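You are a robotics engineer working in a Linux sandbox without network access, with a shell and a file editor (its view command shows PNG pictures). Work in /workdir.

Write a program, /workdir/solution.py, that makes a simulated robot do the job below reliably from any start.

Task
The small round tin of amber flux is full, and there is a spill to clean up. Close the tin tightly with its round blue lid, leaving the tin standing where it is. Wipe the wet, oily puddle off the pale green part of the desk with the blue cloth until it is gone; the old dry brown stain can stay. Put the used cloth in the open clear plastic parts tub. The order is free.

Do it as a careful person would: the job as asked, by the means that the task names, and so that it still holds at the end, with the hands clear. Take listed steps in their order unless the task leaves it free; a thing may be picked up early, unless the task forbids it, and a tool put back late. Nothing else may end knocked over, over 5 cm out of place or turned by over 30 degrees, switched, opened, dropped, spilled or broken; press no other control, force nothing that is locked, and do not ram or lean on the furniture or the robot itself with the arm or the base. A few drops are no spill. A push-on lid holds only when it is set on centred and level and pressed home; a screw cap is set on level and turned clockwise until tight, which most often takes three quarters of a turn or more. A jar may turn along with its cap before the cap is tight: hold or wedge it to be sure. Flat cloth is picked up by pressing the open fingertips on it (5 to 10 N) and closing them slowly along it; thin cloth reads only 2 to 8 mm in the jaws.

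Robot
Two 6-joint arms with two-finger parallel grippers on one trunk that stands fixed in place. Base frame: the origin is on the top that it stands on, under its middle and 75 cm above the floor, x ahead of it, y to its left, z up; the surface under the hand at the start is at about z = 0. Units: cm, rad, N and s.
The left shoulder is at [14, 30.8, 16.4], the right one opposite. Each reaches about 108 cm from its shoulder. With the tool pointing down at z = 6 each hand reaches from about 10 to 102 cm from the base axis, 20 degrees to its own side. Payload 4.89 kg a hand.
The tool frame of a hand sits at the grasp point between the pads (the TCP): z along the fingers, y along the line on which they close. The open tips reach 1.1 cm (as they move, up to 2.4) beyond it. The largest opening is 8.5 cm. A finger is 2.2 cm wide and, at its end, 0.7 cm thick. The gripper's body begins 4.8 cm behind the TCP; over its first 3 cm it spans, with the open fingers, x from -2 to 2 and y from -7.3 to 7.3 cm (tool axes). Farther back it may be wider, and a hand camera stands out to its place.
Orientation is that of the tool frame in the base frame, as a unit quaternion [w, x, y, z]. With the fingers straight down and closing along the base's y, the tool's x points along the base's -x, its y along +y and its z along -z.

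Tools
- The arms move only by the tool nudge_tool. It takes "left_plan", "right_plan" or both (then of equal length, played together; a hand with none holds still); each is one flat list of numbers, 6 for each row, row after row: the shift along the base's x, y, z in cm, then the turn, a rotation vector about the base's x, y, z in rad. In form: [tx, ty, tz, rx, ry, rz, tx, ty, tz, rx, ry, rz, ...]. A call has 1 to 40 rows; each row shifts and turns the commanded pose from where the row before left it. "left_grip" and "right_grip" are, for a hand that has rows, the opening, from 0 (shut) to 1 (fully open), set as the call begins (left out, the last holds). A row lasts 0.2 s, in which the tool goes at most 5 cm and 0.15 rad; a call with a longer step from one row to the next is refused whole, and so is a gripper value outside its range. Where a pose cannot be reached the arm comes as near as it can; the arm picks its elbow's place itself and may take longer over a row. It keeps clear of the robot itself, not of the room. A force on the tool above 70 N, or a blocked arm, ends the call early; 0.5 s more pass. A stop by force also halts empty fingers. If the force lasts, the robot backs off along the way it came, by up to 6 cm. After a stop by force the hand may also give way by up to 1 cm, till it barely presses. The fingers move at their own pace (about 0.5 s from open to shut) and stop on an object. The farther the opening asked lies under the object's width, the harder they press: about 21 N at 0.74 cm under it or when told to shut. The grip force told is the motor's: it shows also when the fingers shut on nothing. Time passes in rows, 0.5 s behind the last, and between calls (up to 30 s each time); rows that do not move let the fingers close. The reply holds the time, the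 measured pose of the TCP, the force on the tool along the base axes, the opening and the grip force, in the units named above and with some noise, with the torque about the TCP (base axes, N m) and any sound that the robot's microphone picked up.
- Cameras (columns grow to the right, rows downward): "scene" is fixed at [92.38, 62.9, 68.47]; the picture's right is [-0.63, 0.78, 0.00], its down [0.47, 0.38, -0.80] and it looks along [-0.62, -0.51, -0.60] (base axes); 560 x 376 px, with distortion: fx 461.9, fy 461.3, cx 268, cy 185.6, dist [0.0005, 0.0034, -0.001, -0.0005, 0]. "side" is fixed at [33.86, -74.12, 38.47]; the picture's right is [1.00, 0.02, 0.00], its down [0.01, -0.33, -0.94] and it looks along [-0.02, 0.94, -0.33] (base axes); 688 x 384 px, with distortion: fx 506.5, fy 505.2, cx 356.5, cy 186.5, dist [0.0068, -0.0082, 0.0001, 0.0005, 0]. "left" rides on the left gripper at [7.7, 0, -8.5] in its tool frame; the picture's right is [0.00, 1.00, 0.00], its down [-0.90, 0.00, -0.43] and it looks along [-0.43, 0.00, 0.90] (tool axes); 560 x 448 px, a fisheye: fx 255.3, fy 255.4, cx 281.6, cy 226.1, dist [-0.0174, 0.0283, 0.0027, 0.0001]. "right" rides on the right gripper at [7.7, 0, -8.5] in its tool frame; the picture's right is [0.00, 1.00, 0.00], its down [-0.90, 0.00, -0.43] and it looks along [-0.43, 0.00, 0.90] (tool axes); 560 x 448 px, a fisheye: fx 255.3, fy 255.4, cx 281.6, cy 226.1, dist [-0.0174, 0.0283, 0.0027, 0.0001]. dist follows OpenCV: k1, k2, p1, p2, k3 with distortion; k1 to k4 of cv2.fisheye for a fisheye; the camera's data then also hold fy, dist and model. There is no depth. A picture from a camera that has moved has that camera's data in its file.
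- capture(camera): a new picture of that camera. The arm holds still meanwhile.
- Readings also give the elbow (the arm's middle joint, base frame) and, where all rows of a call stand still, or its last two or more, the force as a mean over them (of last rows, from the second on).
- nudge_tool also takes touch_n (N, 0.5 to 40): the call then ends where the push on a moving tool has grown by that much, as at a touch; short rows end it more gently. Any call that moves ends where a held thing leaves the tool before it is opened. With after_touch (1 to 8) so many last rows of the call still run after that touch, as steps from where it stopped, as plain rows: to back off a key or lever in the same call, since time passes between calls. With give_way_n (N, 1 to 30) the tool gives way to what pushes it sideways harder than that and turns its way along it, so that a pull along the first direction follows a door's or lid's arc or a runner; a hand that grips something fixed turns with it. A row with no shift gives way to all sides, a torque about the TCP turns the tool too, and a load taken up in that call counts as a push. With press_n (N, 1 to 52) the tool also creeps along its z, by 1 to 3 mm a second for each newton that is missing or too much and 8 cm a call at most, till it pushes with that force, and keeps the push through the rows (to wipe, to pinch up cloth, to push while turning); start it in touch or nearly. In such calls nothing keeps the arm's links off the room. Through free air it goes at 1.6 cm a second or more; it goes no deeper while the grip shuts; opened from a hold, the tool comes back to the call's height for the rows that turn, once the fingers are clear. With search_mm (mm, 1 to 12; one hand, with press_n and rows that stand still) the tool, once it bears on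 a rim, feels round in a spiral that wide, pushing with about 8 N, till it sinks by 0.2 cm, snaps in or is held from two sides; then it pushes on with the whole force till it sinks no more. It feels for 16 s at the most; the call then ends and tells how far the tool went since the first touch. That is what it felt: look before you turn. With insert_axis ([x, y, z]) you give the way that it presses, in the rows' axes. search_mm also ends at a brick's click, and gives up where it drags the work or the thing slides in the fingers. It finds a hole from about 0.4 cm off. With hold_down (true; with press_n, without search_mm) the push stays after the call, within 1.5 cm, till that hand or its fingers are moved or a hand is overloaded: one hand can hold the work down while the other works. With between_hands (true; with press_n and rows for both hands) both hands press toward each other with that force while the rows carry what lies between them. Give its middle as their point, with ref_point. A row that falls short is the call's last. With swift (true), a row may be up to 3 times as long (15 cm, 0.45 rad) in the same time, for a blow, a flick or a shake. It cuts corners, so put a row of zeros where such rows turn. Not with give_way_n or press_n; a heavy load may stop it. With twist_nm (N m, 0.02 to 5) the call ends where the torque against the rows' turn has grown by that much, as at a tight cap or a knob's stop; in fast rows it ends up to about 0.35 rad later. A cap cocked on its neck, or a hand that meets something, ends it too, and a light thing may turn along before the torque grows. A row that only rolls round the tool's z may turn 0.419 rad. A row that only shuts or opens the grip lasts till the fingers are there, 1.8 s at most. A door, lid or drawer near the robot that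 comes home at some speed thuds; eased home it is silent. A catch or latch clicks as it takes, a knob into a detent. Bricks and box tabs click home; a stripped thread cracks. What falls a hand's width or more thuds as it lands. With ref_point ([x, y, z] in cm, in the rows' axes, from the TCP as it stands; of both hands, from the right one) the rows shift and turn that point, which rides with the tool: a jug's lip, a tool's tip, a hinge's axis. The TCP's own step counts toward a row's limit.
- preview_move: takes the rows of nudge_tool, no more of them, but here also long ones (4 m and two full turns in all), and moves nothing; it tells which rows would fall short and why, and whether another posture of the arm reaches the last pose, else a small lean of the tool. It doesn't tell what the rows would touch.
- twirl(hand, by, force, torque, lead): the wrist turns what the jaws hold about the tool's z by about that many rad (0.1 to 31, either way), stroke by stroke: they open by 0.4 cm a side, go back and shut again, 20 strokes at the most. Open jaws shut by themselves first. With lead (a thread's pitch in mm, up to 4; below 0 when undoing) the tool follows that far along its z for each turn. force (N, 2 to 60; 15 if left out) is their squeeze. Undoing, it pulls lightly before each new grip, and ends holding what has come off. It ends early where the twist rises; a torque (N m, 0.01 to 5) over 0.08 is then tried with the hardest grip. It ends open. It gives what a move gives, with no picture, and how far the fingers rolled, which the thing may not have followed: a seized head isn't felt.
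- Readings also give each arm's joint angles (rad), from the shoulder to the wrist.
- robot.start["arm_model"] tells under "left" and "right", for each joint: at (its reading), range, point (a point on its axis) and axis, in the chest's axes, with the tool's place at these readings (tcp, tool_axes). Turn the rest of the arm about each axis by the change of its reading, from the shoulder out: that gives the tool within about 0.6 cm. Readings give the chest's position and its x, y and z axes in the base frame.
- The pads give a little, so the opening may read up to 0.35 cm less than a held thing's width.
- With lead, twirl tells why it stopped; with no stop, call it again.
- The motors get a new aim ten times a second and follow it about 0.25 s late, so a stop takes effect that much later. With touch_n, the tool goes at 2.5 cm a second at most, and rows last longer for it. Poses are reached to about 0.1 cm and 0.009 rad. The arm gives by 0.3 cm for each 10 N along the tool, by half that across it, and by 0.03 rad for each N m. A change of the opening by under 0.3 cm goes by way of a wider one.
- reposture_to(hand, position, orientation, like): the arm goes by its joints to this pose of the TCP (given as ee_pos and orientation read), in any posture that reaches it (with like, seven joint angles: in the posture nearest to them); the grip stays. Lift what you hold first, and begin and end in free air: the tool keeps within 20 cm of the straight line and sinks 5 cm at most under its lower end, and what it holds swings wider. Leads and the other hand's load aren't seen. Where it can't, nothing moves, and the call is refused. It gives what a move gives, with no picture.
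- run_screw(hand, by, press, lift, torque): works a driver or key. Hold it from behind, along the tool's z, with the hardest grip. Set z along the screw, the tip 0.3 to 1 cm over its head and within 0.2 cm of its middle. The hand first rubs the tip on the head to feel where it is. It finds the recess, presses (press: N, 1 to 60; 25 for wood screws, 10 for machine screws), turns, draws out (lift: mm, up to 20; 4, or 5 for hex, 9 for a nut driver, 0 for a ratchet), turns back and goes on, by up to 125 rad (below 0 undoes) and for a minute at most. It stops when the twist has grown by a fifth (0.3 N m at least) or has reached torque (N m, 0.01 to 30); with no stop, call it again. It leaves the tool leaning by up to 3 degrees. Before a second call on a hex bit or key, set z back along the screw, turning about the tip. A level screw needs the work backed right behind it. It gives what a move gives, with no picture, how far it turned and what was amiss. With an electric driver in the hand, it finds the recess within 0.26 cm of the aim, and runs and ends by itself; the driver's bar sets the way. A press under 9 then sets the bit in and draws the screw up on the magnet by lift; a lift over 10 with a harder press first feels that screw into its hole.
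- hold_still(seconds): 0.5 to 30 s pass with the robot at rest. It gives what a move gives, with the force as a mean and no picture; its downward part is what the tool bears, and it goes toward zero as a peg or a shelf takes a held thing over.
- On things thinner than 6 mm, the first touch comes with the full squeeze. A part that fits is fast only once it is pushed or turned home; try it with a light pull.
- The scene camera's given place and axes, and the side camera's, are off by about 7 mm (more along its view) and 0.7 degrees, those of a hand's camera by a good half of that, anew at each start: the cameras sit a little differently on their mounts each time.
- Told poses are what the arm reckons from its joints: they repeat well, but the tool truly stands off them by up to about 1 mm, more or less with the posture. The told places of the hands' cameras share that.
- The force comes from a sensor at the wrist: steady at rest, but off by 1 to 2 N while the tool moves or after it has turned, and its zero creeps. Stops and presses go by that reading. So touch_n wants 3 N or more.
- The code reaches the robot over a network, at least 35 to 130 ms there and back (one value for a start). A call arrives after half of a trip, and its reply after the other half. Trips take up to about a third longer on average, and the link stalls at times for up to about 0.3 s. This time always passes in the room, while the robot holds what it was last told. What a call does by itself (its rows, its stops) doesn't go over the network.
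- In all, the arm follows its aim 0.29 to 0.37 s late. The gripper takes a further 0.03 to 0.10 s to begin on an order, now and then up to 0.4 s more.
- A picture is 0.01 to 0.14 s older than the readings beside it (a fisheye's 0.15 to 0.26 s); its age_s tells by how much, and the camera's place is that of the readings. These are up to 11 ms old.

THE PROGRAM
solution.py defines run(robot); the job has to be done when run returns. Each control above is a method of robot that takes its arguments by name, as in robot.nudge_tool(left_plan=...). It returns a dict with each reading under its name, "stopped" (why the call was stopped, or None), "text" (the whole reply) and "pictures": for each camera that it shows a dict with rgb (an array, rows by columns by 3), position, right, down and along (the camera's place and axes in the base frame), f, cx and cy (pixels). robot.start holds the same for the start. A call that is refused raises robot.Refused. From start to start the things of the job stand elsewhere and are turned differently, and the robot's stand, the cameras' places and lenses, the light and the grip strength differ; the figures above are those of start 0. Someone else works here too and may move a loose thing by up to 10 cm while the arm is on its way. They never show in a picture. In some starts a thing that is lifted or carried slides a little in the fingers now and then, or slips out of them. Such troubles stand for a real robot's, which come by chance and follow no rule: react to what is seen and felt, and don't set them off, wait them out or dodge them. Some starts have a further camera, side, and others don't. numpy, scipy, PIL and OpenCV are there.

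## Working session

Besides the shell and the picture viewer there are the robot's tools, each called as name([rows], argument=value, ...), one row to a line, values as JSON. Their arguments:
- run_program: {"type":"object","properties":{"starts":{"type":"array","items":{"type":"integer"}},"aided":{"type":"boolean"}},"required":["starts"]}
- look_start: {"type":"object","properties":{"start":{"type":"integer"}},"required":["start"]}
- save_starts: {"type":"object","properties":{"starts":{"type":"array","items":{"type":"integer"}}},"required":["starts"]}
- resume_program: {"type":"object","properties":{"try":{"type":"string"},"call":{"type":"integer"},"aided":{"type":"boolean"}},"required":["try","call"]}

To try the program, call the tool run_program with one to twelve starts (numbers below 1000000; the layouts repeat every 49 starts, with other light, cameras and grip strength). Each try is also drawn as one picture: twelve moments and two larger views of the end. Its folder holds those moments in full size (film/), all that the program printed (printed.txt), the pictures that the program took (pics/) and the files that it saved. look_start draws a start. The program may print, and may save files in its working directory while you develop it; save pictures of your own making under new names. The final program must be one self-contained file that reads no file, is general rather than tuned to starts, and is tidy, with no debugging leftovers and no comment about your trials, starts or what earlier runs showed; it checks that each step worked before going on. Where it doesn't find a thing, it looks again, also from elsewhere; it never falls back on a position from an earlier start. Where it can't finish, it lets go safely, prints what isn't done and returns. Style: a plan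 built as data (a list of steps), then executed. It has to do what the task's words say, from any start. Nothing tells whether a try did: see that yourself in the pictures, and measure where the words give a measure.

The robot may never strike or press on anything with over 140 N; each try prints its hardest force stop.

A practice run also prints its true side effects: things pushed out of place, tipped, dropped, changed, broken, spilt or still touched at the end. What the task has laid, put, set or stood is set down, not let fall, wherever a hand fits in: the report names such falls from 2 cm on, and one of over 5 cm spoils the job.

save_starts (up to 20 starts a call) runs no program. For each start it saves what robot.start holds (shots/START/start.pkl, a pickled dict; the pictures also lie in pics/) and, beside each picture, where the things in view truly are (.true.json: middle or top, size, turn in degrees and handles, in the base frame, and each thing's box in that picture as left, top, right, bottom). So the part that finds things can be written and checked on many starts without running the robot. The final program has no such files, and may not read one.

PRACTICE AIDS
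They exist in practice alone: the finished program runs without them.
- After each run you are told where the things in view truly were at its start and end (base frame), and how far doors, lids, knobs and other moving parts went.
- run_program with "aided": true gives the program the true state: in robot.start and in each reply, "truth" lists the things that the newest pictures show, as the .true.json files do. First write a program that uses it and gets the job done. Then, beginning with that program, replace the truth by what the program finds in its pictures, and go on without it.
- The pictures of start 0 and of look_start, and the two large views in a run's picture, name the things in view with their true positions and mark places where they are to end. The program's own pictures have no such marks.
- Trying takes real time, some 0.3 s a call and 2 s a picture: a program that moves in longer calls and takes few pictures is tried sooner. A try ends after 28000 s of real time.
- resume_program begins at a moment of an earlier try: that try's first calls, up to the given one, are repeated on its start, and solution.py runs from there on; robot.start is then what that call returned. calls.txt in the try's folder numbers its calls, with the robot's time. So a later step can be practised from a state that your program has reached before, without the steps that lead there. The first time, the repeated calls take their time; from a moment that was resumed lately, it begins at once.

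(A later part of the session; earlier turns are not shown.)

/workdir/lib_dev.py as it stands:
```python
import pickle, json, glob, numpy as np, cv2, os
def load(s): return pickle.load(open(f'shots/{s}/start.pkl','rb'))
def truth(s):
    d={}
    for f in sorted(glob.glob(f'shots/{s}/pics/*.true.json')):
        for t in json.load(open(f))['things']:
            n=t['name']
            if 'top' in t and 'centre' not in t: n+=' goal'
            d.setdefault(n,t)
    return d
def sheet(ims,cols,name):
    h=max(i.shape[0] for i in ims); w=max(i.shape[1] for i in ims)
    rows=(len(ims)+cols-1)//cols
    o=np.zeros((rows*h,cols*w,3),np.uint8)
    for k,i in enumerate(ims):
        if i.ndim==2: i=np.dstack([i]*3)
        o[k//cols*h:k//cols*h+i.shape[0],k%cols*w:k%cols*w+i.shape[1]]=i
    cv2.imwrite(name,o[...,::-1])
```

View /workdir/v/scene.png

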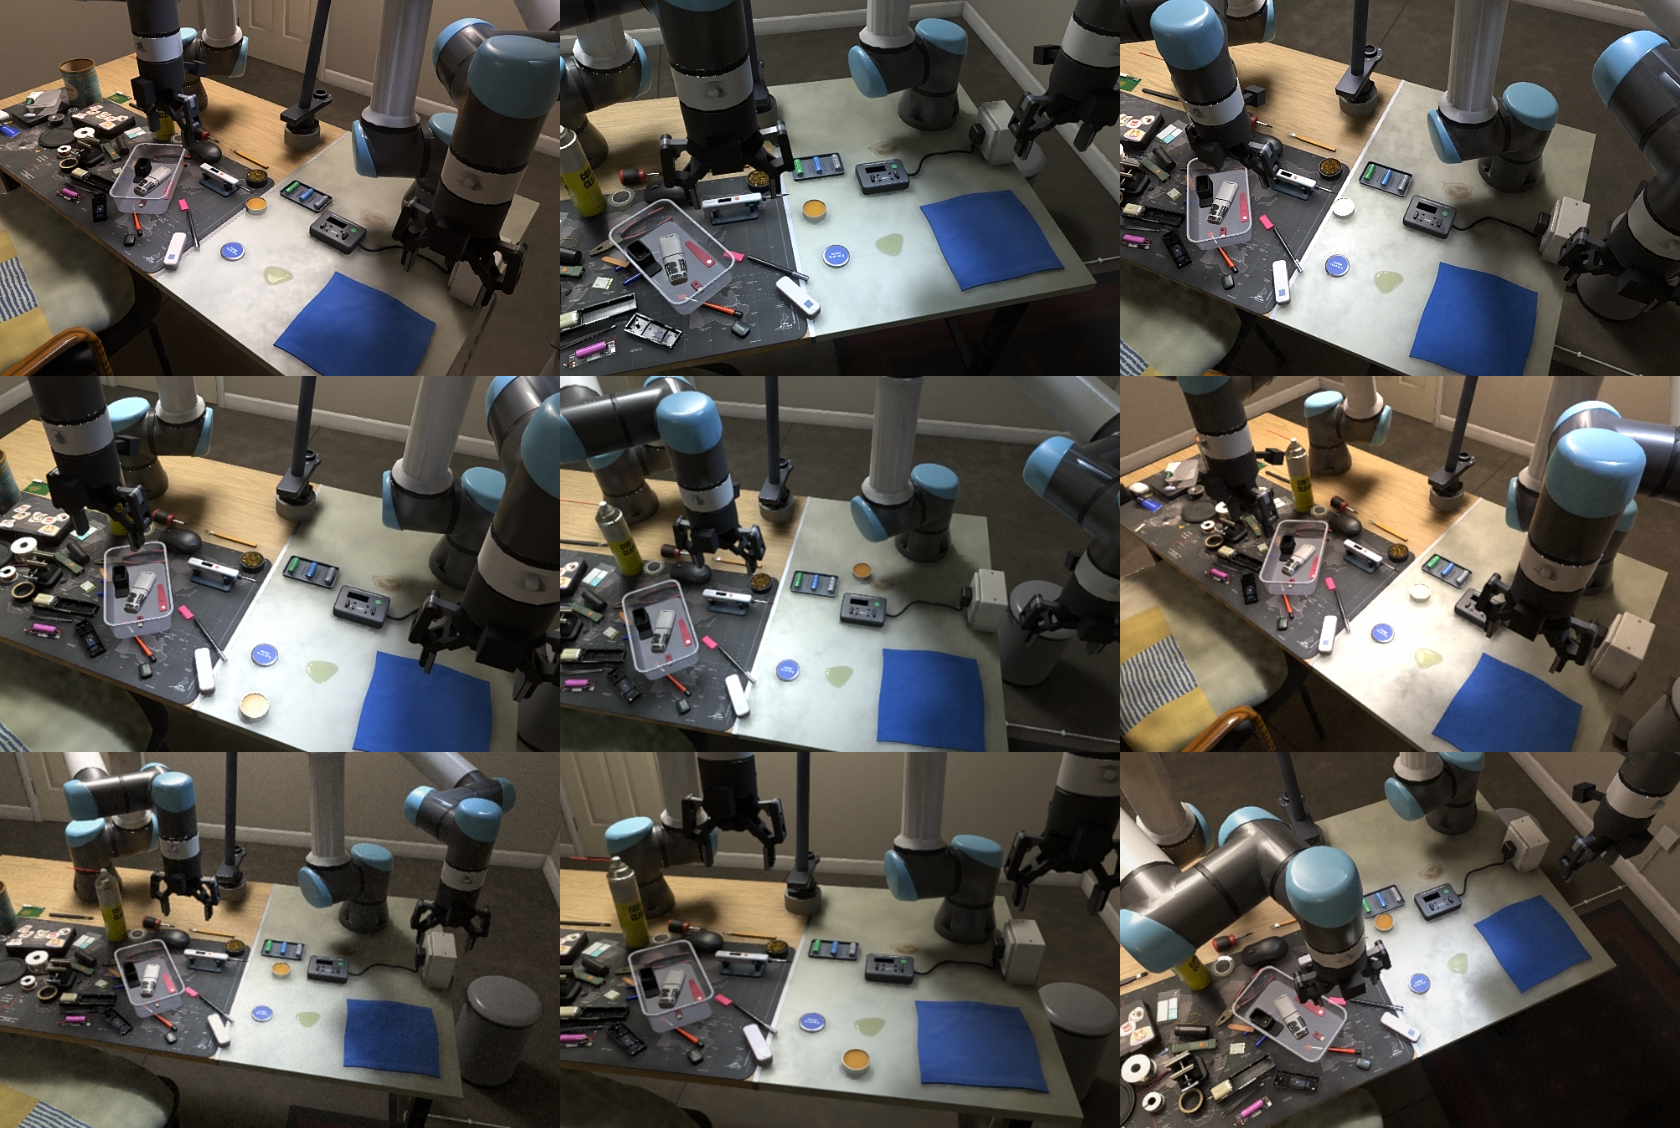

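View /workdir/v/right.png

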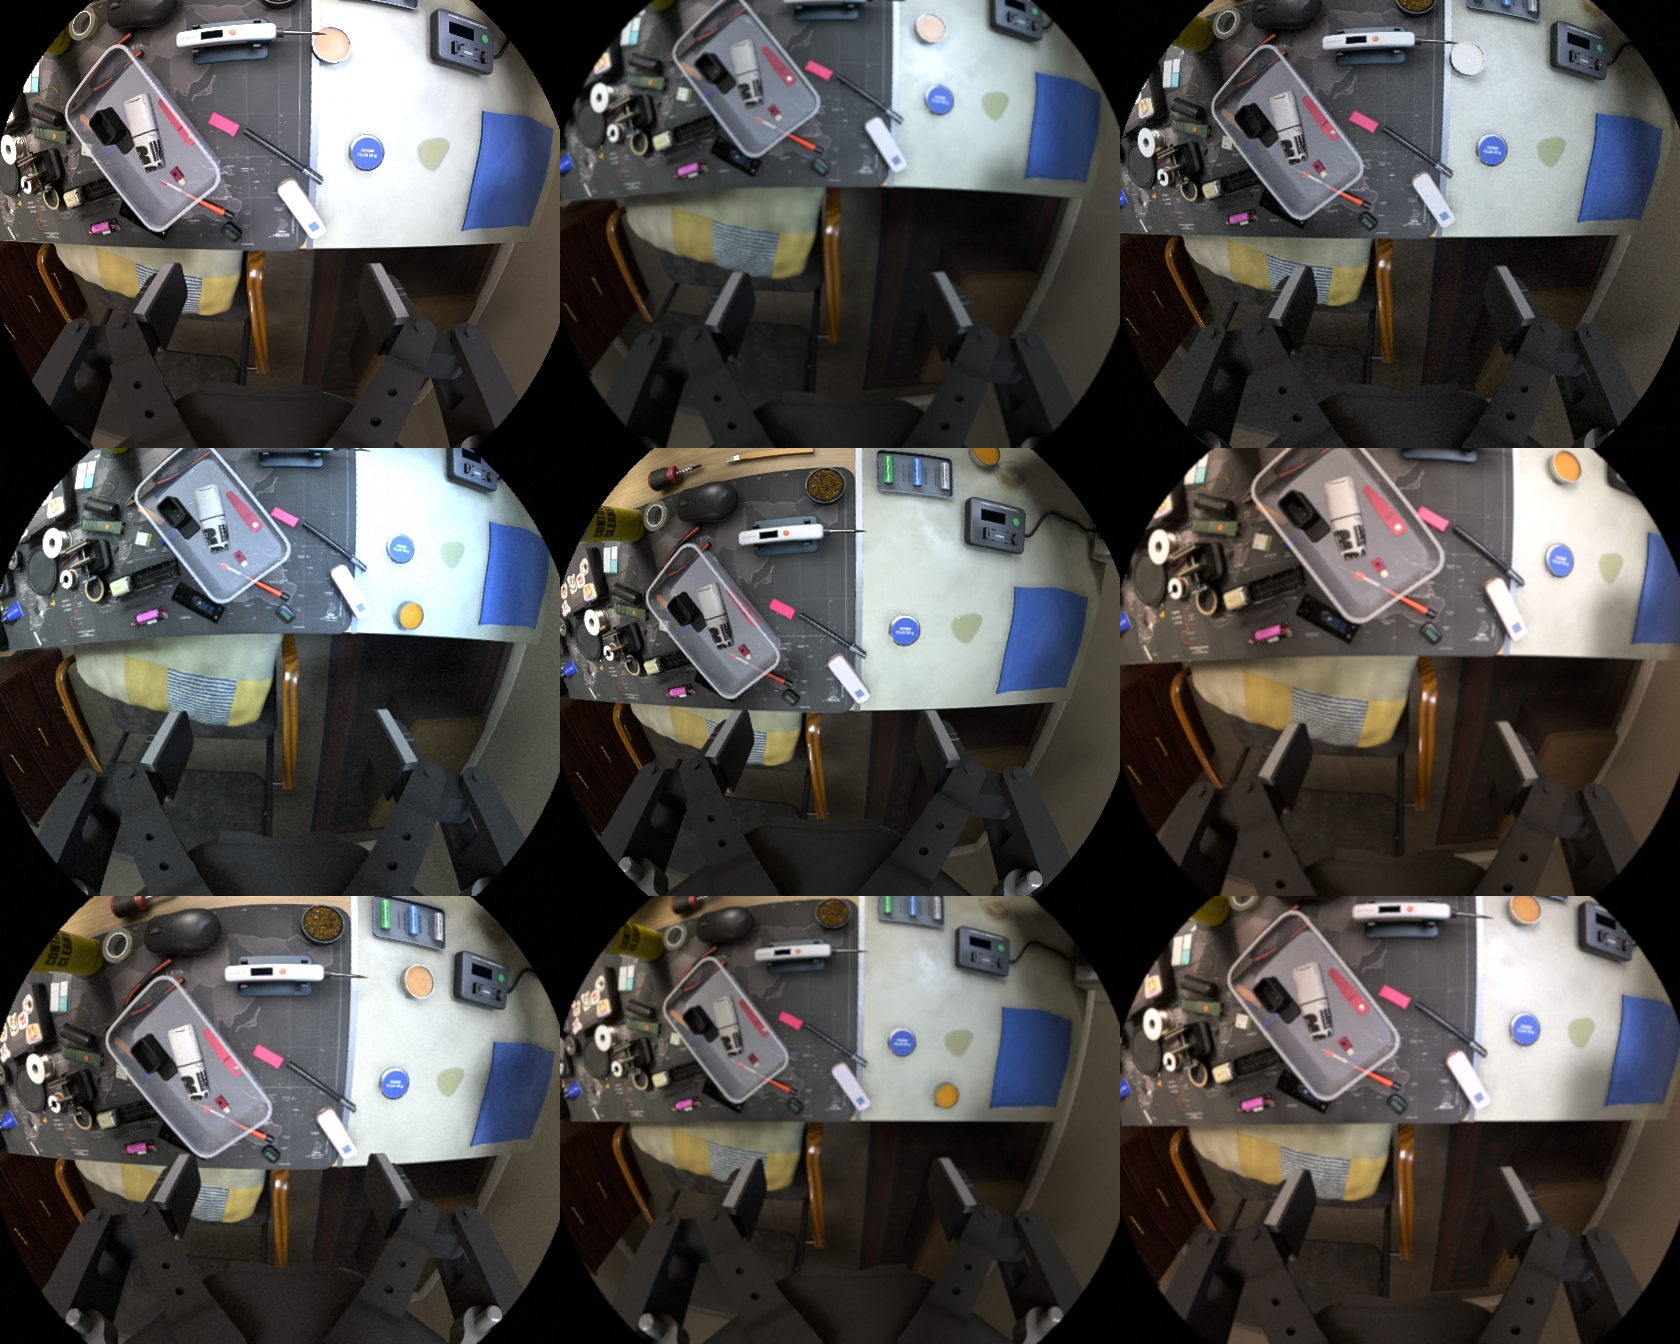

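```bash
cd /workdir; python3 -c "
from lib_dev import *
sheet([load(s)['pictures']['scene']['rgb'] for s in range(9,21)],3,'v/scene.png')
sheet([load(s)['pictures']['scene']['rgb'] for s in range(21,30)],3,'v/scene2.png')
t=truth(0)
for s in range(30):
    t=truth(s)
    c=np.array(t['microfibre cloth']['centre'])-[45.7,45.2,.3]
    print(s,c.round(1),(np.array(t['flux tin']['centre'])-c).round(1), load(s)['pictures']['scene']['position'], load(s)['left_orientation'],load(s)['right_orientation'])
    for n in t:
        if s in(4,22,26,29) : print('    ',n,{k:v for k,v in t[n].items() if k in('centre','size','yaw','foot_top_z','top')}) if n not in truth(0) else None
"
```

```text
0 [0. 0. 0.] [31.1  9.6  0.9] [92.38 62.9  68.47] [0.0, 0.0, 1.0, 0.0] [0.0, -0.001, 1.0, 0.0]
1 [ 0. -5.  0.] [33.5 13.   0.9] [98.16 -2.92 75.07] [0.001, 0.0, 1.0, -0.001] [0.0, 0.0, 1.0, 0.0]
2 [0. 0. 0.] [31.9 10.4  0.9] [83.39 40.52 91.4 ] [0.0, 0.0, 1.0, 0.0] [0.0, 0.0, 1.0, 0.0]
3 [ 0. -5.  0.] [56.1 17.7  0.9] [97.54 32.01 78.81] [0.001, 0.0, 1.0, -0.001] [0.0, 0.0, 1.0, 0.0]
4 [5. 0. 0.] [14.9 27.2  0.9] [95.41 32.41 87.45] [0.001, -0.001, 1.0, 0.0] [0.0, -0.001, 1.0, 0.0]
5 [5. 0. 0.] [30.9 15.1  0.9] [92.88 47.8  74.3 ] [0.0, 0.0, 1.0, 0.0] [0.0, 0.0, 1.0, 0.0]
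6 [5. 5. 0.] [29.5 17.   0.9] [135.2   37.48  91.6 ] [0.0, -0.001, 1.0, 0.0] [0.0, -0.001, 1.0, 0.0]
7 [ 0. -5.  0.] [54.2 24.2  0.9] [110.4   23.14  63.15] [0.0, 0.0, 1.0, 0.0] [0.0, 0.0, 1.0, 0.0]
8 [ 5. -5.  0.] [27.1 14.1  0.9] [ 82.11 -12.65  90.74] [0.001, -0.001, 1.0, 0.0] [0.001, 0.0, 1.0, 0.0]
9 [0. 0. 0.] [32.6 13.3  0.9] [95.08 32.36 75.93] [0.0, -0.001, 1.0, 0.0] [0.0, -0.001, 1.0, 0.0]
10 [0. 0. 0.] [31.1 15.8  0.9] [114.18  30.37 109.13] [0.0, 0.0, 1.0, 0.0] [0.0, 0.001, 1.0, -0.001]
11 [5. 5. 0.] [29.7 17.7  0.9] [103.05   3.61  75.49] [-0.001, 0.001, 1.0, 0.0] [0.0, 0.0, 1.0, 0.0]
12 [ 0. -5.  0.] [18.6 26.   0.9] [121.8  -11.14 102.74] [0.0, 0.0, 1.0, 0.0] [0.0, 0.0, 1.0, 0.0]
13 [0. 0. 0.] [33.1 13.   0.9] [72.86 65.41 77.76] [0.0, 0.0, 1.0, 0.0] [0.001, 0.0, 1.0, 0.002]
14 [5. 5. 0.] [32.8 11.1  0.9] [93.33 19.77 85.93] [0.0, 0.0, 1.0, -0.001] [0.0, 0.0, 1.0, 0.0]
15 [0. 0. 0.] [29.  15.3  0.9] [99.75  6.8  72.1 ] [0.0, 0.0, 1.0, 0.0] [0.0, 0.0, 1.0, 0.0]
16 [0. 0. 0.] [35.6 18.4  0.9] [87.94 61.69 73.12] [0.0, 0.0, 1.0, 0.0] [0.001, 0.0, 1.0, 0.0]
17 [0. 0. 0.] [57.5 15.2  0.9] [80.91 44.48 85.  ] [0.0, 0.0, 1.0, 0.0] [0.0, 0.0, 1.0, 0.0]
18 [0. 0. 0.] [34.7 17.6  0.9] [78.08 53.83 88.23] [0.0, -0.001, 1.0, -0.001] [0.001, 0.0, 1.0, 0.001]
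19 [0. 5. 0.] [55.8 23.9  0.9] [ 89.82 -37.06  66.57] [0.0, 0.001, 1.0, 0.0] [0.0, -0.001, 1.0, 0.0]
20 [0. 0. 0.] [30.2 12.9  0.9] [113.17  88.42 135.72] [0.001, 0.0, 1.0, 0.0] [0.001, 0.0, 1.0, 0.001]
21 [ 0. -5.  0.] [35.2 27.9  0.9] [106.68  -1.01  71.25] [-0.001, -0.001, 1.0, 0.0] [-0.001, -0.002, 1.0, -0.001]
22 [5. 0. 0.] [13.6 27.   0.9] [93.85 66.82 85.99] [0.0, -0.001, 1.0, 0.0] [0.001, 0.0, 1.0, 0.0]
     trimmer cover {'centre': [59.4, -17.6, 1.0], 'size': [8.8, 3.4, 1.3], 'yaw': 57.0, 'foot_top_z': [0.3, 1.7]}
23 [0. 0. 0.] [54.3 18.   0.9] [100.91   4.57  79.64] [0.0, 0.0, 1.0, 0.0] [0.001, -0.001, 1.0, 0.0]
24 [0. 0. 0.] [37.7 14.6  0.9] [76.29 48.38 87.88] [0.0, 0.0, 1.0, 0.0] [0.0, 0.0, 1.0, 0.001]
25 [ 5. -5.  0.] [14.9 25.8  0.9] [95.48 17.93 83.38] [0.0, 0.0, 1.0, 0.0] [0.001, 0.0, 1.0, 0.0]
26 [5. 0. 0.] [14.9  4.6  0.9] [88.11 26.71 87.25] [0.0, 0.0, 1.0, 0.0] [0.001, 0.0, 1.0, 0.001]
     cell charger plug {'centre': [27.5, 52.7, 5.6], 'size': [3.6, 4.0, 4.3], 'yaw': 0.0, 'foot_top_z': [3.6, 7.6]}
     trimmer cover {'centre': [59.4, -17.6, 1.0], 'size': [8.8, 3.4, 1.3], 'yaw': 57.0, 'foot_top_z': [0.3, 1.7]}
     trimmer power button {'centre': [57.9, -20.1, 1.0]}
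27 [0. 0. 0.] [51.5 16.7  0.9] [85.81 61.52 80.18] [0.0, -0.002, 1.0, 0.0] [0.001, 0.001, 1.0, 0.0]
28 [0. 0. 0.] [32.  14.3  0.9] [92.63 -4.53 81.51] [0.0, 0.0, 1.0, 0.0] [0.0, -0.001, 1.0, 0.0]
29 [0. 0. 0.] [14.8 27.   0.9] [114.18  -1.35 111.74] [0.001, 0.0, 1.0, 0.0] [0.0, 0.0, 1.0, 0.0]
     cell charger plug {'centre': [22.5, 52.7, 5.6], 'size': [3.6, 4.0, 4.3], 'yaw': 0.0, 'foot_top_z': [3.6, 7.6]}
```

View /workdir/v/scene.png

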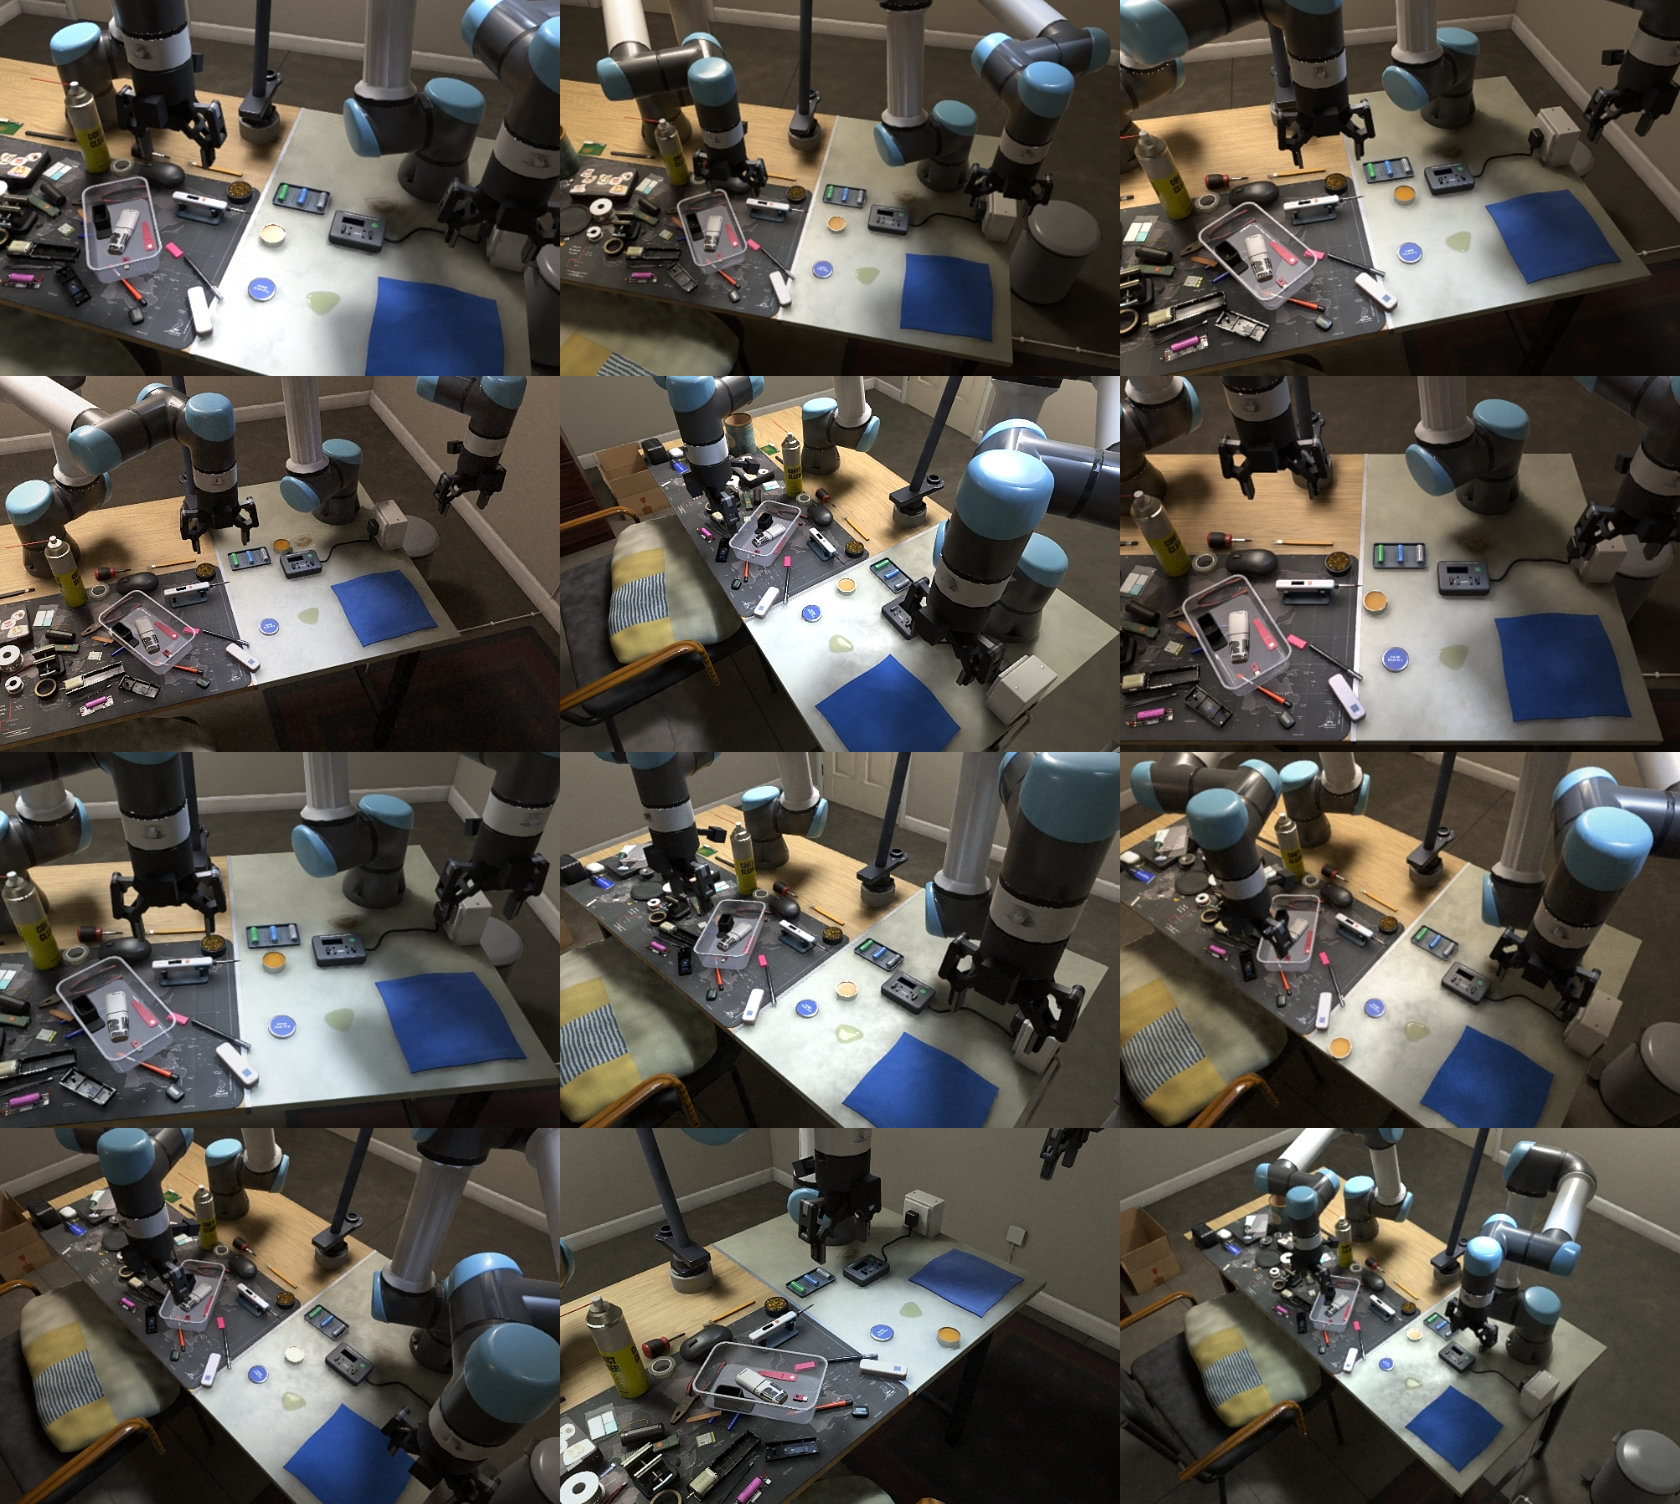

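View /workdir/v/scene2.png

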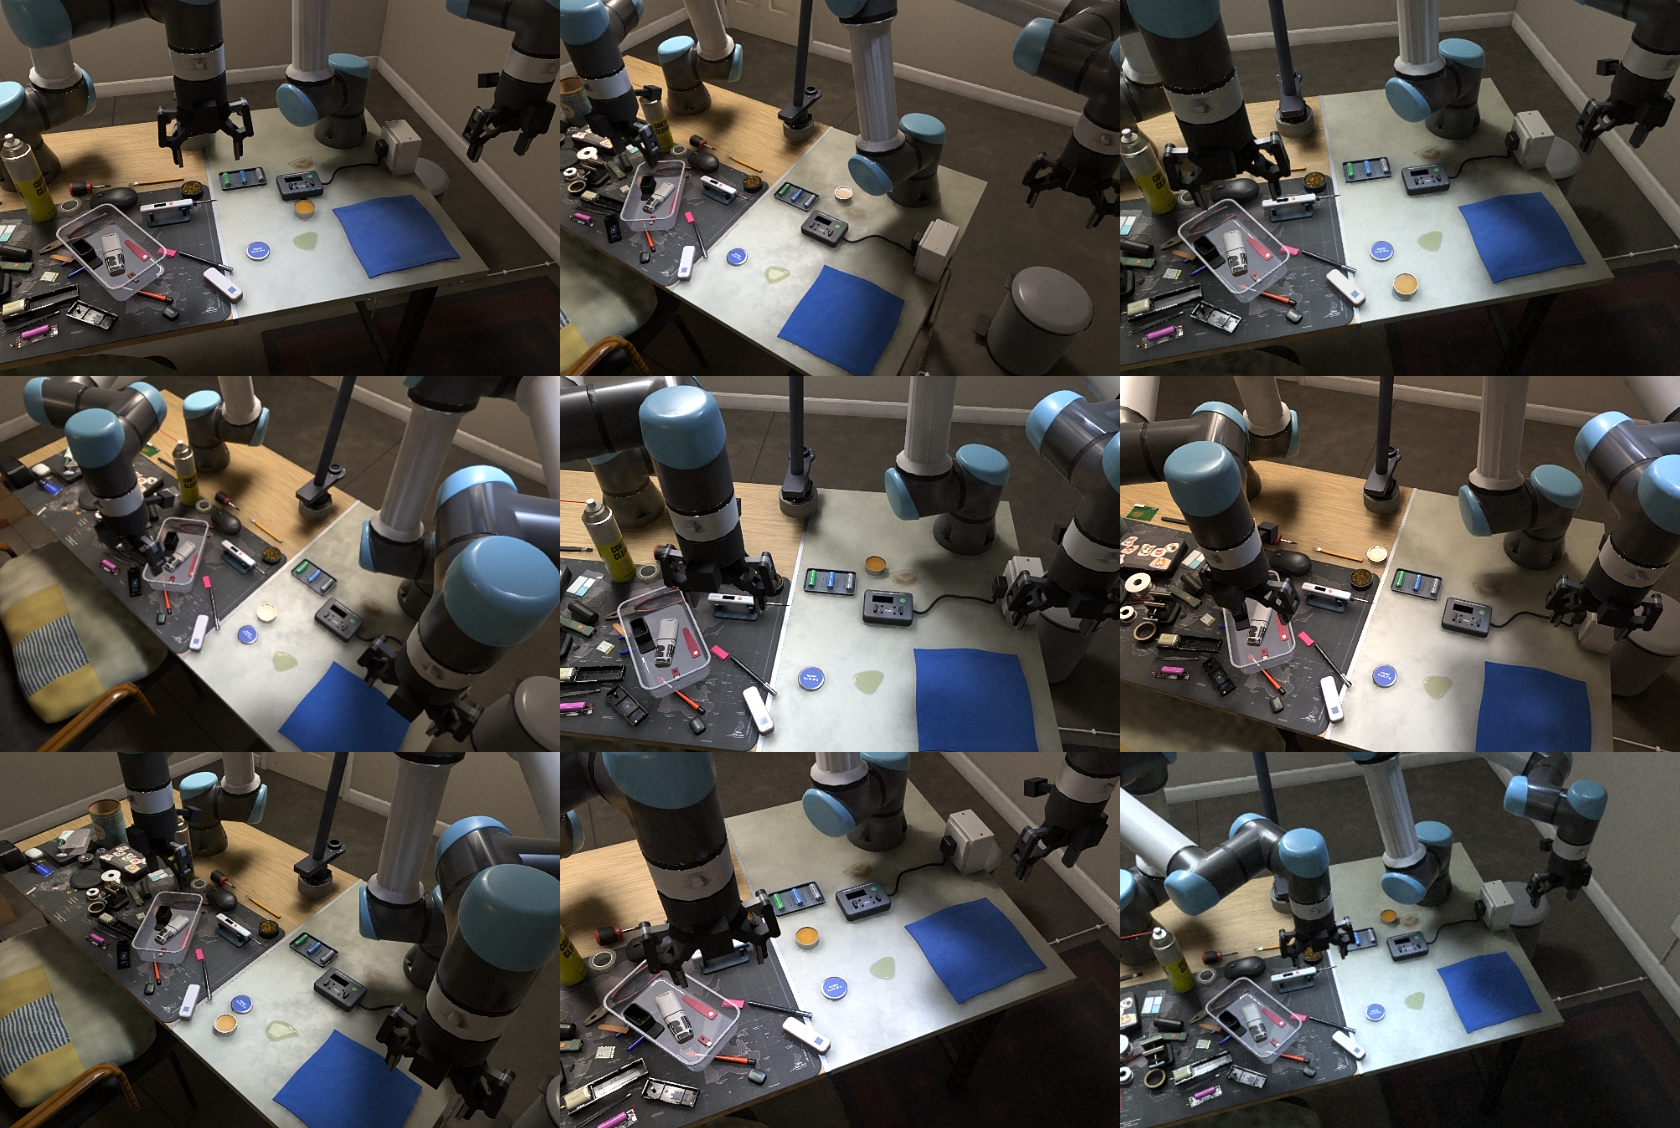

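```bash
cd /workdir; cat > base_dev.py <<'E'
import math
import numpy as np, cv2
from scipy.spatial.transform import Rotation as Rot

def down(yaw=0.0, pitch=0.0):
    return Rot.from_euler('z', yaw) * Rot.from_euler('y', math.pi + pitch)

class R:
    def __init__(s, robot):
        s.r = robot; s.now = robot.start
        s.truth = {}
        s.note(robot.start)
    def note(s, rep):
        s.now = rep
        for t in rep.get('truth', []) or []:
            n = t['name'] + ('' if 'centre' in t else ' goal')
            s.truth[n] = t
        return rep
    def pos(s, h): return np.array(s.now[h + '_ee_pos'], float)
    def rot(s, h):
        w, x, y, z = s.now[h + '_orientation']; return Rot.from_quat([x, y, z, w])
    def nudge(s, h, rows, grip=None, **k):
        a = {h + '_plan': [float(v) for r in rows for v in r]}
        if grip is not None: a[h + '_grip'] = float(grip)
        rep = s.note(s.r.nudge_tool(**a, **k))
        print('nudge', h, len(rows), grip, k, '->', rep['clock'], rep[h+'_ee_pos'], 'F', rep[h+'_wrist_force'], 'T', rep[h+'_torque'], 'w', rep[h+'_width'], rep[h+'_grasp_force'], rep['stopped'], list(rep.get('pictures') or {}))
        ex=[l for l in rep['text'].split('\n') if not l.startswith(('left_','right_','chest','clock'))]
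        if ex: print('    ', ex)
        return rep
    def go(s, h, p, rot=None, step=4.0, grip=None, **k):
        d = np.array(p, float) - s.pos(h)
        w = np.zeros(3) if rot is None else (rot * s.rot(h).inv()).as_rotvec()
        n = max(1, math.ceil(np.linalg.norm(d) / step), math.ceil(np.linalg.norm(w) / 0.14))
        rows = [np.r_[d, w] / n] * n
        for i in range(0, n, 40):
            rep = s.nudge(h, rows[i:i+40], grip, **k)
            if rep['stopped']: break
        return rep
    def cap(s, c):
        rep = s.r.capture(camera=c)
        if 'left_ee_pos' in rep: s.note(rep)
        return rep['pictures'][c]
E
cat base_dev.py > solution.py; cat >> solution.py <<'E'

def run(robot):
    r = R(robot)
    tin = np.array(r.truth['flux tin']['centre']); lid = np.array(r.truth['flux tin lid']['centre'])
    print(tin, lid)
    h='right'
    r.go(h, [tin[0]+4, tin[1], 20], down()); rep=robot.capture(camera=h); print(rep.keys(), rep['text'])
    r.go(h, [tin[0]+2, tin[1], 7], down()); r.cap(h)
    r.go(h, [lid[0], lid[1], 7], down()); r.cap(h)
    r.go(h, [lid[0], lid[1], 3.5], down(), grip=0.8); r.cap(h)
    r.go(h, [lid[0], lid[1], 0.0], down(), step=0.4, touch_n=4); r.cap(h)
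    r.nudge(h, [[0,0,0.35,0,0,0],[0]*6,[0]*6])
    r.nudge(h, [[0]*6]*4, grip=0.5); r.cap(h)
    r.nudge(h, [[0,0,1,0,0,0]]*5); r.cap(h); r.cap('side')
    print(r.truth['flux tin lid'])
    r.go(h, [tin[0], tin[1], 6], down()); r.cap(h)
    r.go(h, [tin[0], tin[1], 3.6], down()); r.cap(h)
    print(r.truth['flux tin lid'], r.truth['flux tin'])
    r.go(h, [tin[0], tin[1], 1.0], down(), step=0.2, touch_n=4); r.cap(h)
    print(r.truth['flux tin lid'], r.truth['flux tin'])
    r.nudge(h, [[0]*6]*10, press_n=15); r.cap(h)
    print(r.truth['flux tin lid'], r.truth['flux tin'])
    r.nudge(h, [[0]*6]*10, press_n=30); r.cap(h)
    print(r.truth['flux tin lid'], r.truth['flux tin'])
    r.nudge(h, [[0]*6]*3, grip=0.8)
    r.nudge(h, [[0,0,1,0,0,0]]*5); r.cap(h)
    print(r.truth['flux tin lid'], r.truth['flux tin'])
E
```

```text
(no output)
```

run_program(starts=[18], aided=true)

```text
start 18: the program ran to its end; ended at 27 s after 29 calls; force stops 0; side effects: none; picture: runs/003_start18/film.png
truly, at the start (base frame, cm): flux tin middle [34.7, 17.6, 0.9], turned 64.0 degrees; microfibre cloth middle [45.7, 45.2, 0.3], its own corners [[56.8, 35.2, 0.3], [56.0, 55.6, 0.3], [35.4, 54.8, 0.3], [36.2, 34.4, 0.4]], 100% lying open; clear parts tub top [41.8, -13.9, 1.6], turned 125.0 degrees; white power bank middle [52.9, 6.5, 1.3], turned 34.0 degrees; black plastic cap middle [56.7, -3.7, 0.9], turned 45.0 degrees; black pen middle [45.7, 4.0, 0.8], turned 55.0 degrees; precision screwdriver middle [50.8, -9.4, 0.9], turned 61.0 degrees; spare slide switch middle [47.8, -10.2, 2.0], turned 33.0 degrees; pink plastic hook middle [41.4, -3.8, 0.7], turned -120.0 degrees; clear parts tub middle [41.9, -13.8, 4.1], turned 125.0 degrees;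 pink pull tab middle [40.3, -9.8, 1.8], turned -144.0 degrees; flux tin lid middle [45.0, 15.0, 0.3], turned 90.0 degrees; patterned trimmer body middle [41.6, -14.1, 2.7], turned -169.0 degrees; trimmer cover middle [54.4, -17.6, 1.0], turned 57.0 degrees; trimmer power button middle [52.9, -20.1, 1.0], slid to -0.0 (shut 0.0, open 0.1); soldering iron button middle [30.4, -1.8, 4.4], slid to -0.0 (shut 0.0, open 0.1)
truly, at the end (base frame, cm): flux tin middle [34.9, 17.8, 0.9], turned 64.0 degrees; microfibre cloth middle [45.7, 45.2, 0.3], its own corners [[56.8, 35.2, 0.3], [56.0, 55.6, 0.3], [35.4, 54.8, 0.3], [36.2, 34.4, 0.4]], 100% lying open; clear parts tub top [41.8, -13.9, 1.6], turned 125.0 degrees; flux tin lid middle [34.9, 17.8, 1.6], turned 90.0 degrees; cell charger middle [27.0, 29.0, 1.9], turned -90.0 degrees; cell charger spring contact middle [28.7, 31.2, 3.0], slid to -0.06 (shut -0.1, open 0.2); battery cell middle [20.5, 16.2, 0.9], turned 180.0 degrees; battery cell middle [20.5, 20.4, 0.9], turned 180.0 degrees; spare cell tray middle [20.5, 16.0, 0.5], turned 90.0 degrees; battery cell middle [20.5, 12.0, 0.9], turned 180.0 degrees; charger button middle [25.8, 32.0, 2.5], slid to -0.0 (shut 0.0, open 0.1); black pen middle [45.7, 4.0, 0.8], turned 55.0 degrees; brass wool pot middle [23.4, 3.2, 1.6], turned 90.0 degrees; soldering iron button middle [30.4, -1.8, 4.4], slid to -0.0 (shut 0.0, open 0.1); cordless soldering iron middle [30.4, 0.0, 3.4], turned 90.0 degrees; soldering iron stand middle [30.4, -2.8, 2.0], turned 90.0 degrees
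truly, parts that move: trimmer power button slides from 0 (shut) to 1 (open) mm: -0 at the start, -0 to -0 on the way, -0 at the end; soldering iron button slides from 0 (shut) to 1 (open) mm: -0 at the start, -0 to -0 on the way, -0 at the end; cell charger spring contact slides from -1 (shut) to 2 (open) mm: -0.6 at the start, -0.6 to -0.6 on the way, -0.6 at the end; charger button slides from 0 (shut) to 1 (open) mm: -0 at the start, -0 to -0 on the way, -0 at the end
1, 5.1, 0.7], 'yaw': 90.0, 'tilt': 1, 'foot_top_z': [1.6, 2.4]} {'name': 'flux tin', 'centre': [34.7, 17.6, 0.8], 'size': [4.8, 4.8, 1.7], 'yaw': 64.0, 'tilt': 0, 'foot_top_z': [0.0, 1.7]}
nudge right 15 None {'touch_n': 4} -> 17.4 [34.73, 17.66, 3.82] F [0.4, 0.1, 1.6] T [-0.01, 0.03, 0.01] w 5.12 40.5 stopped in row 2 (right hand): the force on the tool changed by as much as was asked; the commanded pose now lies on the row's line, as far along as the tool got []
     ["right joints allow a turn about the tool's z of: [2.094, -3.84]", "stopped in row 2 (right hand): the force on the tool changed by as much as was asked; the commanded pose now lies on the row's line, as far along as the tool got"]
{'name': 'flux tin lid', 'centre': [34.8, 17.6, 2.0], 'size': [5.1, 5.1, 0.7], 'yaw': 90.0, 'tilt': 1, 'foot_top_z': [1.6, 2.4]} {'name': 'flux tin', 'centre': [34.7, 17.7, 0.9], 'size': [4.8, 4.8, 1.7], 'yaw': 64.0, 'tilt': 0, 'foot_top_z': [0.0, 1.7]}
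nudge right 10 None {'press_n': 15} -> 20.2 [34.7, 17.71, 3.36] F [-0.8, -0.7, 11.8] T [-0.1, -0.11, 0.0] w 5.12 40.0 None []
     ["right joints allow a turn about the tool's z of: [2.094, -3.84]", 'heard: snap']
{'name': 'flux tin lid', 'centre': [34.8, 17.7, 1.6], 'size': [5.1, 5.1, 0.7], 'yaw': 90.0, 'tilt': 2, 'foot_top_z': [1.1, 2.0]} {'name': 'flux tin', 'centre': [34.8, 17.7, 0.8], 'size': [4.8, 4.8, 1.7], 'yaw': 64.0, 'tilt': 0, 'foot_top_z': [0.0, 1.7]}
nudge right 10 None {'press_n': 30} -> 23.1 [34.79, 17.75, 3.32] F [-3.8, -2.6, 29.1] T [-0.21, 0.02, -0.01] w 5.12 40.9 None []
     ["right joints allow a turn about the tool's z of: [2.094, -3.84]"]
{'name': 'flux tin lid', 'centre': [34.9, 17.7, 1.5], 'size': [5.1, 5.1, 0.7], 'yaw': 90.0, 'tilt': 0, 'foot_top_z': [1.2, 1.9]} {'name': 'flux tin', 'centre': [34.9, 17.7, 0.8], 'size': [4.8, 4.8, 1.7], 'yaw': 64.0, 'tilt': 0, 'foot_top_z': [0.0, 1.7]}
nudge right 3 0.8 {} -> 25.6 [34.8, 17.76, 3.35] F [0.1, 0.0, 0.3] T [0.0, 0.01, 0.0] w 6.8 0.0 None []
     ["right joints allow a turn about the tool's z of: [2.094, -3.84]"]
nudge right 5 None {} -> 27.3 [34.62, 17.64, 7.0] F [0.2, 0.0, -0.4] T [-0.01, 0.03, -0.01] w 6.8 0.1 None []
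     ["right joints allow a turn about the tool's z of: [2.094, -3.84]"]
{'name': 'flux tin lid', 'centre': [34.9, 17.8, 1.6], 'size': [5.1, 5.1, 0.7], 'yaw': 90.0, 'tilt': 0, 'foot_top_z': [1.2, 1.9]} {'name': 'flux tin', 'centre': [34.9, 17.8, 0.9], 'size': [4.8, 4.8, 1.7], 'yaw': 64.0, 'tilt': 0, 'foot_top_z': [0.0, 1.7]}
```

```bash
cd /workdir; cd runs/003_start18; ls . pics film; cut -c1-260 printed.txt | grep -v "joints allow" ; cat calls.txt | cut -c1-150 | head
```

```text
.:
calls.txt
film
film.png
pics
printed.txt
solution.py

film:
00_0s.png
01_5s.png
02_5s.png
03_10s.png
04_10s.png
05_15s.png
06_15s.png
07_20s.png
08_20s.png
09_26s.png
10_26s.png
11_27s.png

pics:
000_left.json
000_left.png
000_right.json
000_right.png
000_scene.json
000_scene.png
000_side.json
000_side.png
002_right.json
002_right.png
004_right.json
004_right.png
007_right.json
007_right.png
009_right.json
009_right.png
011_right.json
011_right.png
015_right.json
015_right.png
017_right.json
017_right.png
018_side.json
018_side.png
021_right.json
021_right.png
023_right.json
023_right.png
025_right.json
025_right.png
027_right.json
027_right.png
030_right.json
030_right.png
034_right.json
034_right.png
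[34.7 17.6  0.9] [45.  15.   0.3]
nudge right 7 None {} -> 2.1 [38.62, 17.63, 20.02] F [0.1, 0.1, 0.3] T [-0.02, 0.01, -0.01] w 8.53 0.0 None []
dict_keys(['stopped', 'text', 'taken', 'truth', 'pictures']) taken
nudge right 4 None {} -> 3.7 [36.79, 17.55, 7.01] F [0.3, 0.6, 0.6] T [-0.07, 0.04, 0.0] w 8.53 0.0 None []
nudge right 3 None {} -> 5.1 [45.02, 15.02, 6.98] F [0.1, 0.8, 0.4] T [-0.11, 0.02, 0.0] w 8.53 0.0 None []
nudge right 1 0.8 {} -> 6.8 [44.98, 15.03, 3.53] F [0.1, 0.1, 0.8] T [-0.02, 0.01, -0.01] w 6.8 0.0 None []
nudge right 9 None {'touch_n': 4} -> 8.8 [45.01, 15.08, 1.74] F [-0.6, 0.2, 0.7] T [-0.04, -0.06, -0.01] w 6.8 0.1 stopped in row 7 (right hand): the force on the tool changed by as much as was asked; the commanded pose now lies on the row's line, as far along
nudge right 3 None {} -> 10.2 [44.93, 14.97, 2.08] F [0.1, -0.1, -0.4] T [0.03, 0.01, -0.01] w 6.8 0.0 None []
nudge right 4 0.5 {} -> 11.9 [44.91, 15.0, 2.17] F [-0.5, -0.9, 2.9] T [0.09, 0.0, -0.01] w 5.12 40.7 None []
nudge right 5 None {} -> 13.7 [44.96, 15.02, 7.09] F [0.4, 0.2, -0.6] T [-0.02, 0.07, -0.02] w 5.12 40.6 None []
{'name': 'flux tin lid', 'centre': [45.0, 15.0, 5.3], 'size': [5.1, 5.1, 0.7], 'yaw': 90.0, 'tilt': 0, 'foot_top_z': [5.0, 5.6]}
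nudge right 3 None {} -> 15.3 [34.7, 17.57, 5.98] F [0.2, 0.1, 0.4] T [0.01, 0.04, 0.01] w 5.12 40.8 None []
nudge right 1 None {} -> 16.3 [34.71, 17.64, 3.81] F [-0.5, -1.0, 3.6] T [0.05, 0.02, 0.01] w 5.12 40.3 None []
{'name': 'flux tin lid', 'centre': [34.8, 17.6, 2.0], 'size': [5.1, 5.1, 0.7], 'yaw': 90.0, 'tilt': 1, 'foot_top_z': [1.6, 2.4]} {'name': 'flux tin', 'centre': [34.7, 17.6, 0.8], 'size': [4.8, 4.8, 1.7], 'yaw': 64.0, 'tilt': 0, 'foot_top_z': [0.0, 1.7]}
nudge right 15 None {'touch_n': 4} -> 17.4 [34.73, 17.66, 3.82] F [0.4, 0.1, 1.6] T [-0.01, 0.03, 0.01] w 5.12 40.5 stopped in row 2 (right hand): the force on the tool changed by as much as was asked; the commanded pose now lies on the row's line, as far alon
{'name': 'flux tin lid', 'centre': [34.8, 17.6, 2.0], 'size': [5.1, 5.1, 0.7], 'yaw': 90.0, 'tilt': 1, 'foot_top_z': [1.6, 2.4]} {'name': 'flux tin', 'centre': [34.7, 17.7, 0.9], 'size': [4.8, 4.8, 1.7], 'yaw': 64.0, 'tilt': 0, 'foot_top_z': [0.0, 1.7]}
nudge right 10 None {'press_n': 15} -> 20.2 [34.7, 17.71, 3.36] F [-0.8, -0.7, 11.8] T [-0.1, -0.11, 0.0] w 5.12 40.0 None []
{'name': 'flux tin lid', 'centre': [34.8, 17.7, 1.6], 'size': [5.1, 5.1, 0.7], 'yaw': 90.0, 'tilt': 2, 'foot_top_z': [1.1, 2.0]} {'name': 'flux tin', 'centre': [34.8, 17.7, 0.8], 'size': [4.8, 4.8, 1.7], 'yaw': 64.0, 'tilt': 0, 'foot_top_z': [0.0, 1.7]}
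nudge right 10 None {'press_n': 30} -> 23.1 [34.79, 17.75, 3.32] F [-3.8, -2.6, 29.1] T [-0.21, 0.02, -0.01] w 5.12 40.9 None []
{'name': 'flux tin lid', 'centre': [34.9, 17.7, 1.5], 'size': [5.1, 5.1, 0.7], 'yaw': 90.0, 'tilt': 0, 'foot_top_z': [1.2, 1.9]} {'name': 'flux tin', 'centre': [34.9, 17.7, 0.8], 'size': [4.8, 4.8, 1.7], 'yaw': 64.0, 'tilt': 0, 'foot_top_z': [0.0, 1.7]}
nudge right 3 0.8 {} -> 25.6 [34.8, 17.76, 3.35] F [0.1, 0.0, 0.3] T [0.0, 0.01, 0.0] w 6.8 0.0 None []
nudge right 5 None {} -> 27.3 [34.62, 17.64, 7.0] F [0.2, 0.0, -0.4] T [-0.01, 0.03, -0.01] w 6.8 0.1 None []
{'name': 'flux tin lid', 'centre': [34.9, 17.8, 1.6], 'size': [5.1, 5.1, 0.7], 'yaw': 90.0, 'tilt': 0, 'foot_top_z': [1.2, 1.9]} {'name': 'flux tin', 'centre': [34.9, 17.8, 0.9], 'size': [4.8, 4.8, 1.7], 'yaw': 64.0, 'tilt': 0, 'foot_top_z': [0.0, 1.7]}
1 2.1 s nudge_tool
2 2.2 s capture
3 3.7 s nudge_tool
4 3.8 s capture
5 5.1 s nudge_tool
6 5.2 s capture
7 6.8 s nudge_tool
8 6.9 s capture
9 8.8 s nudge_tool
10 8.9 s capture
```

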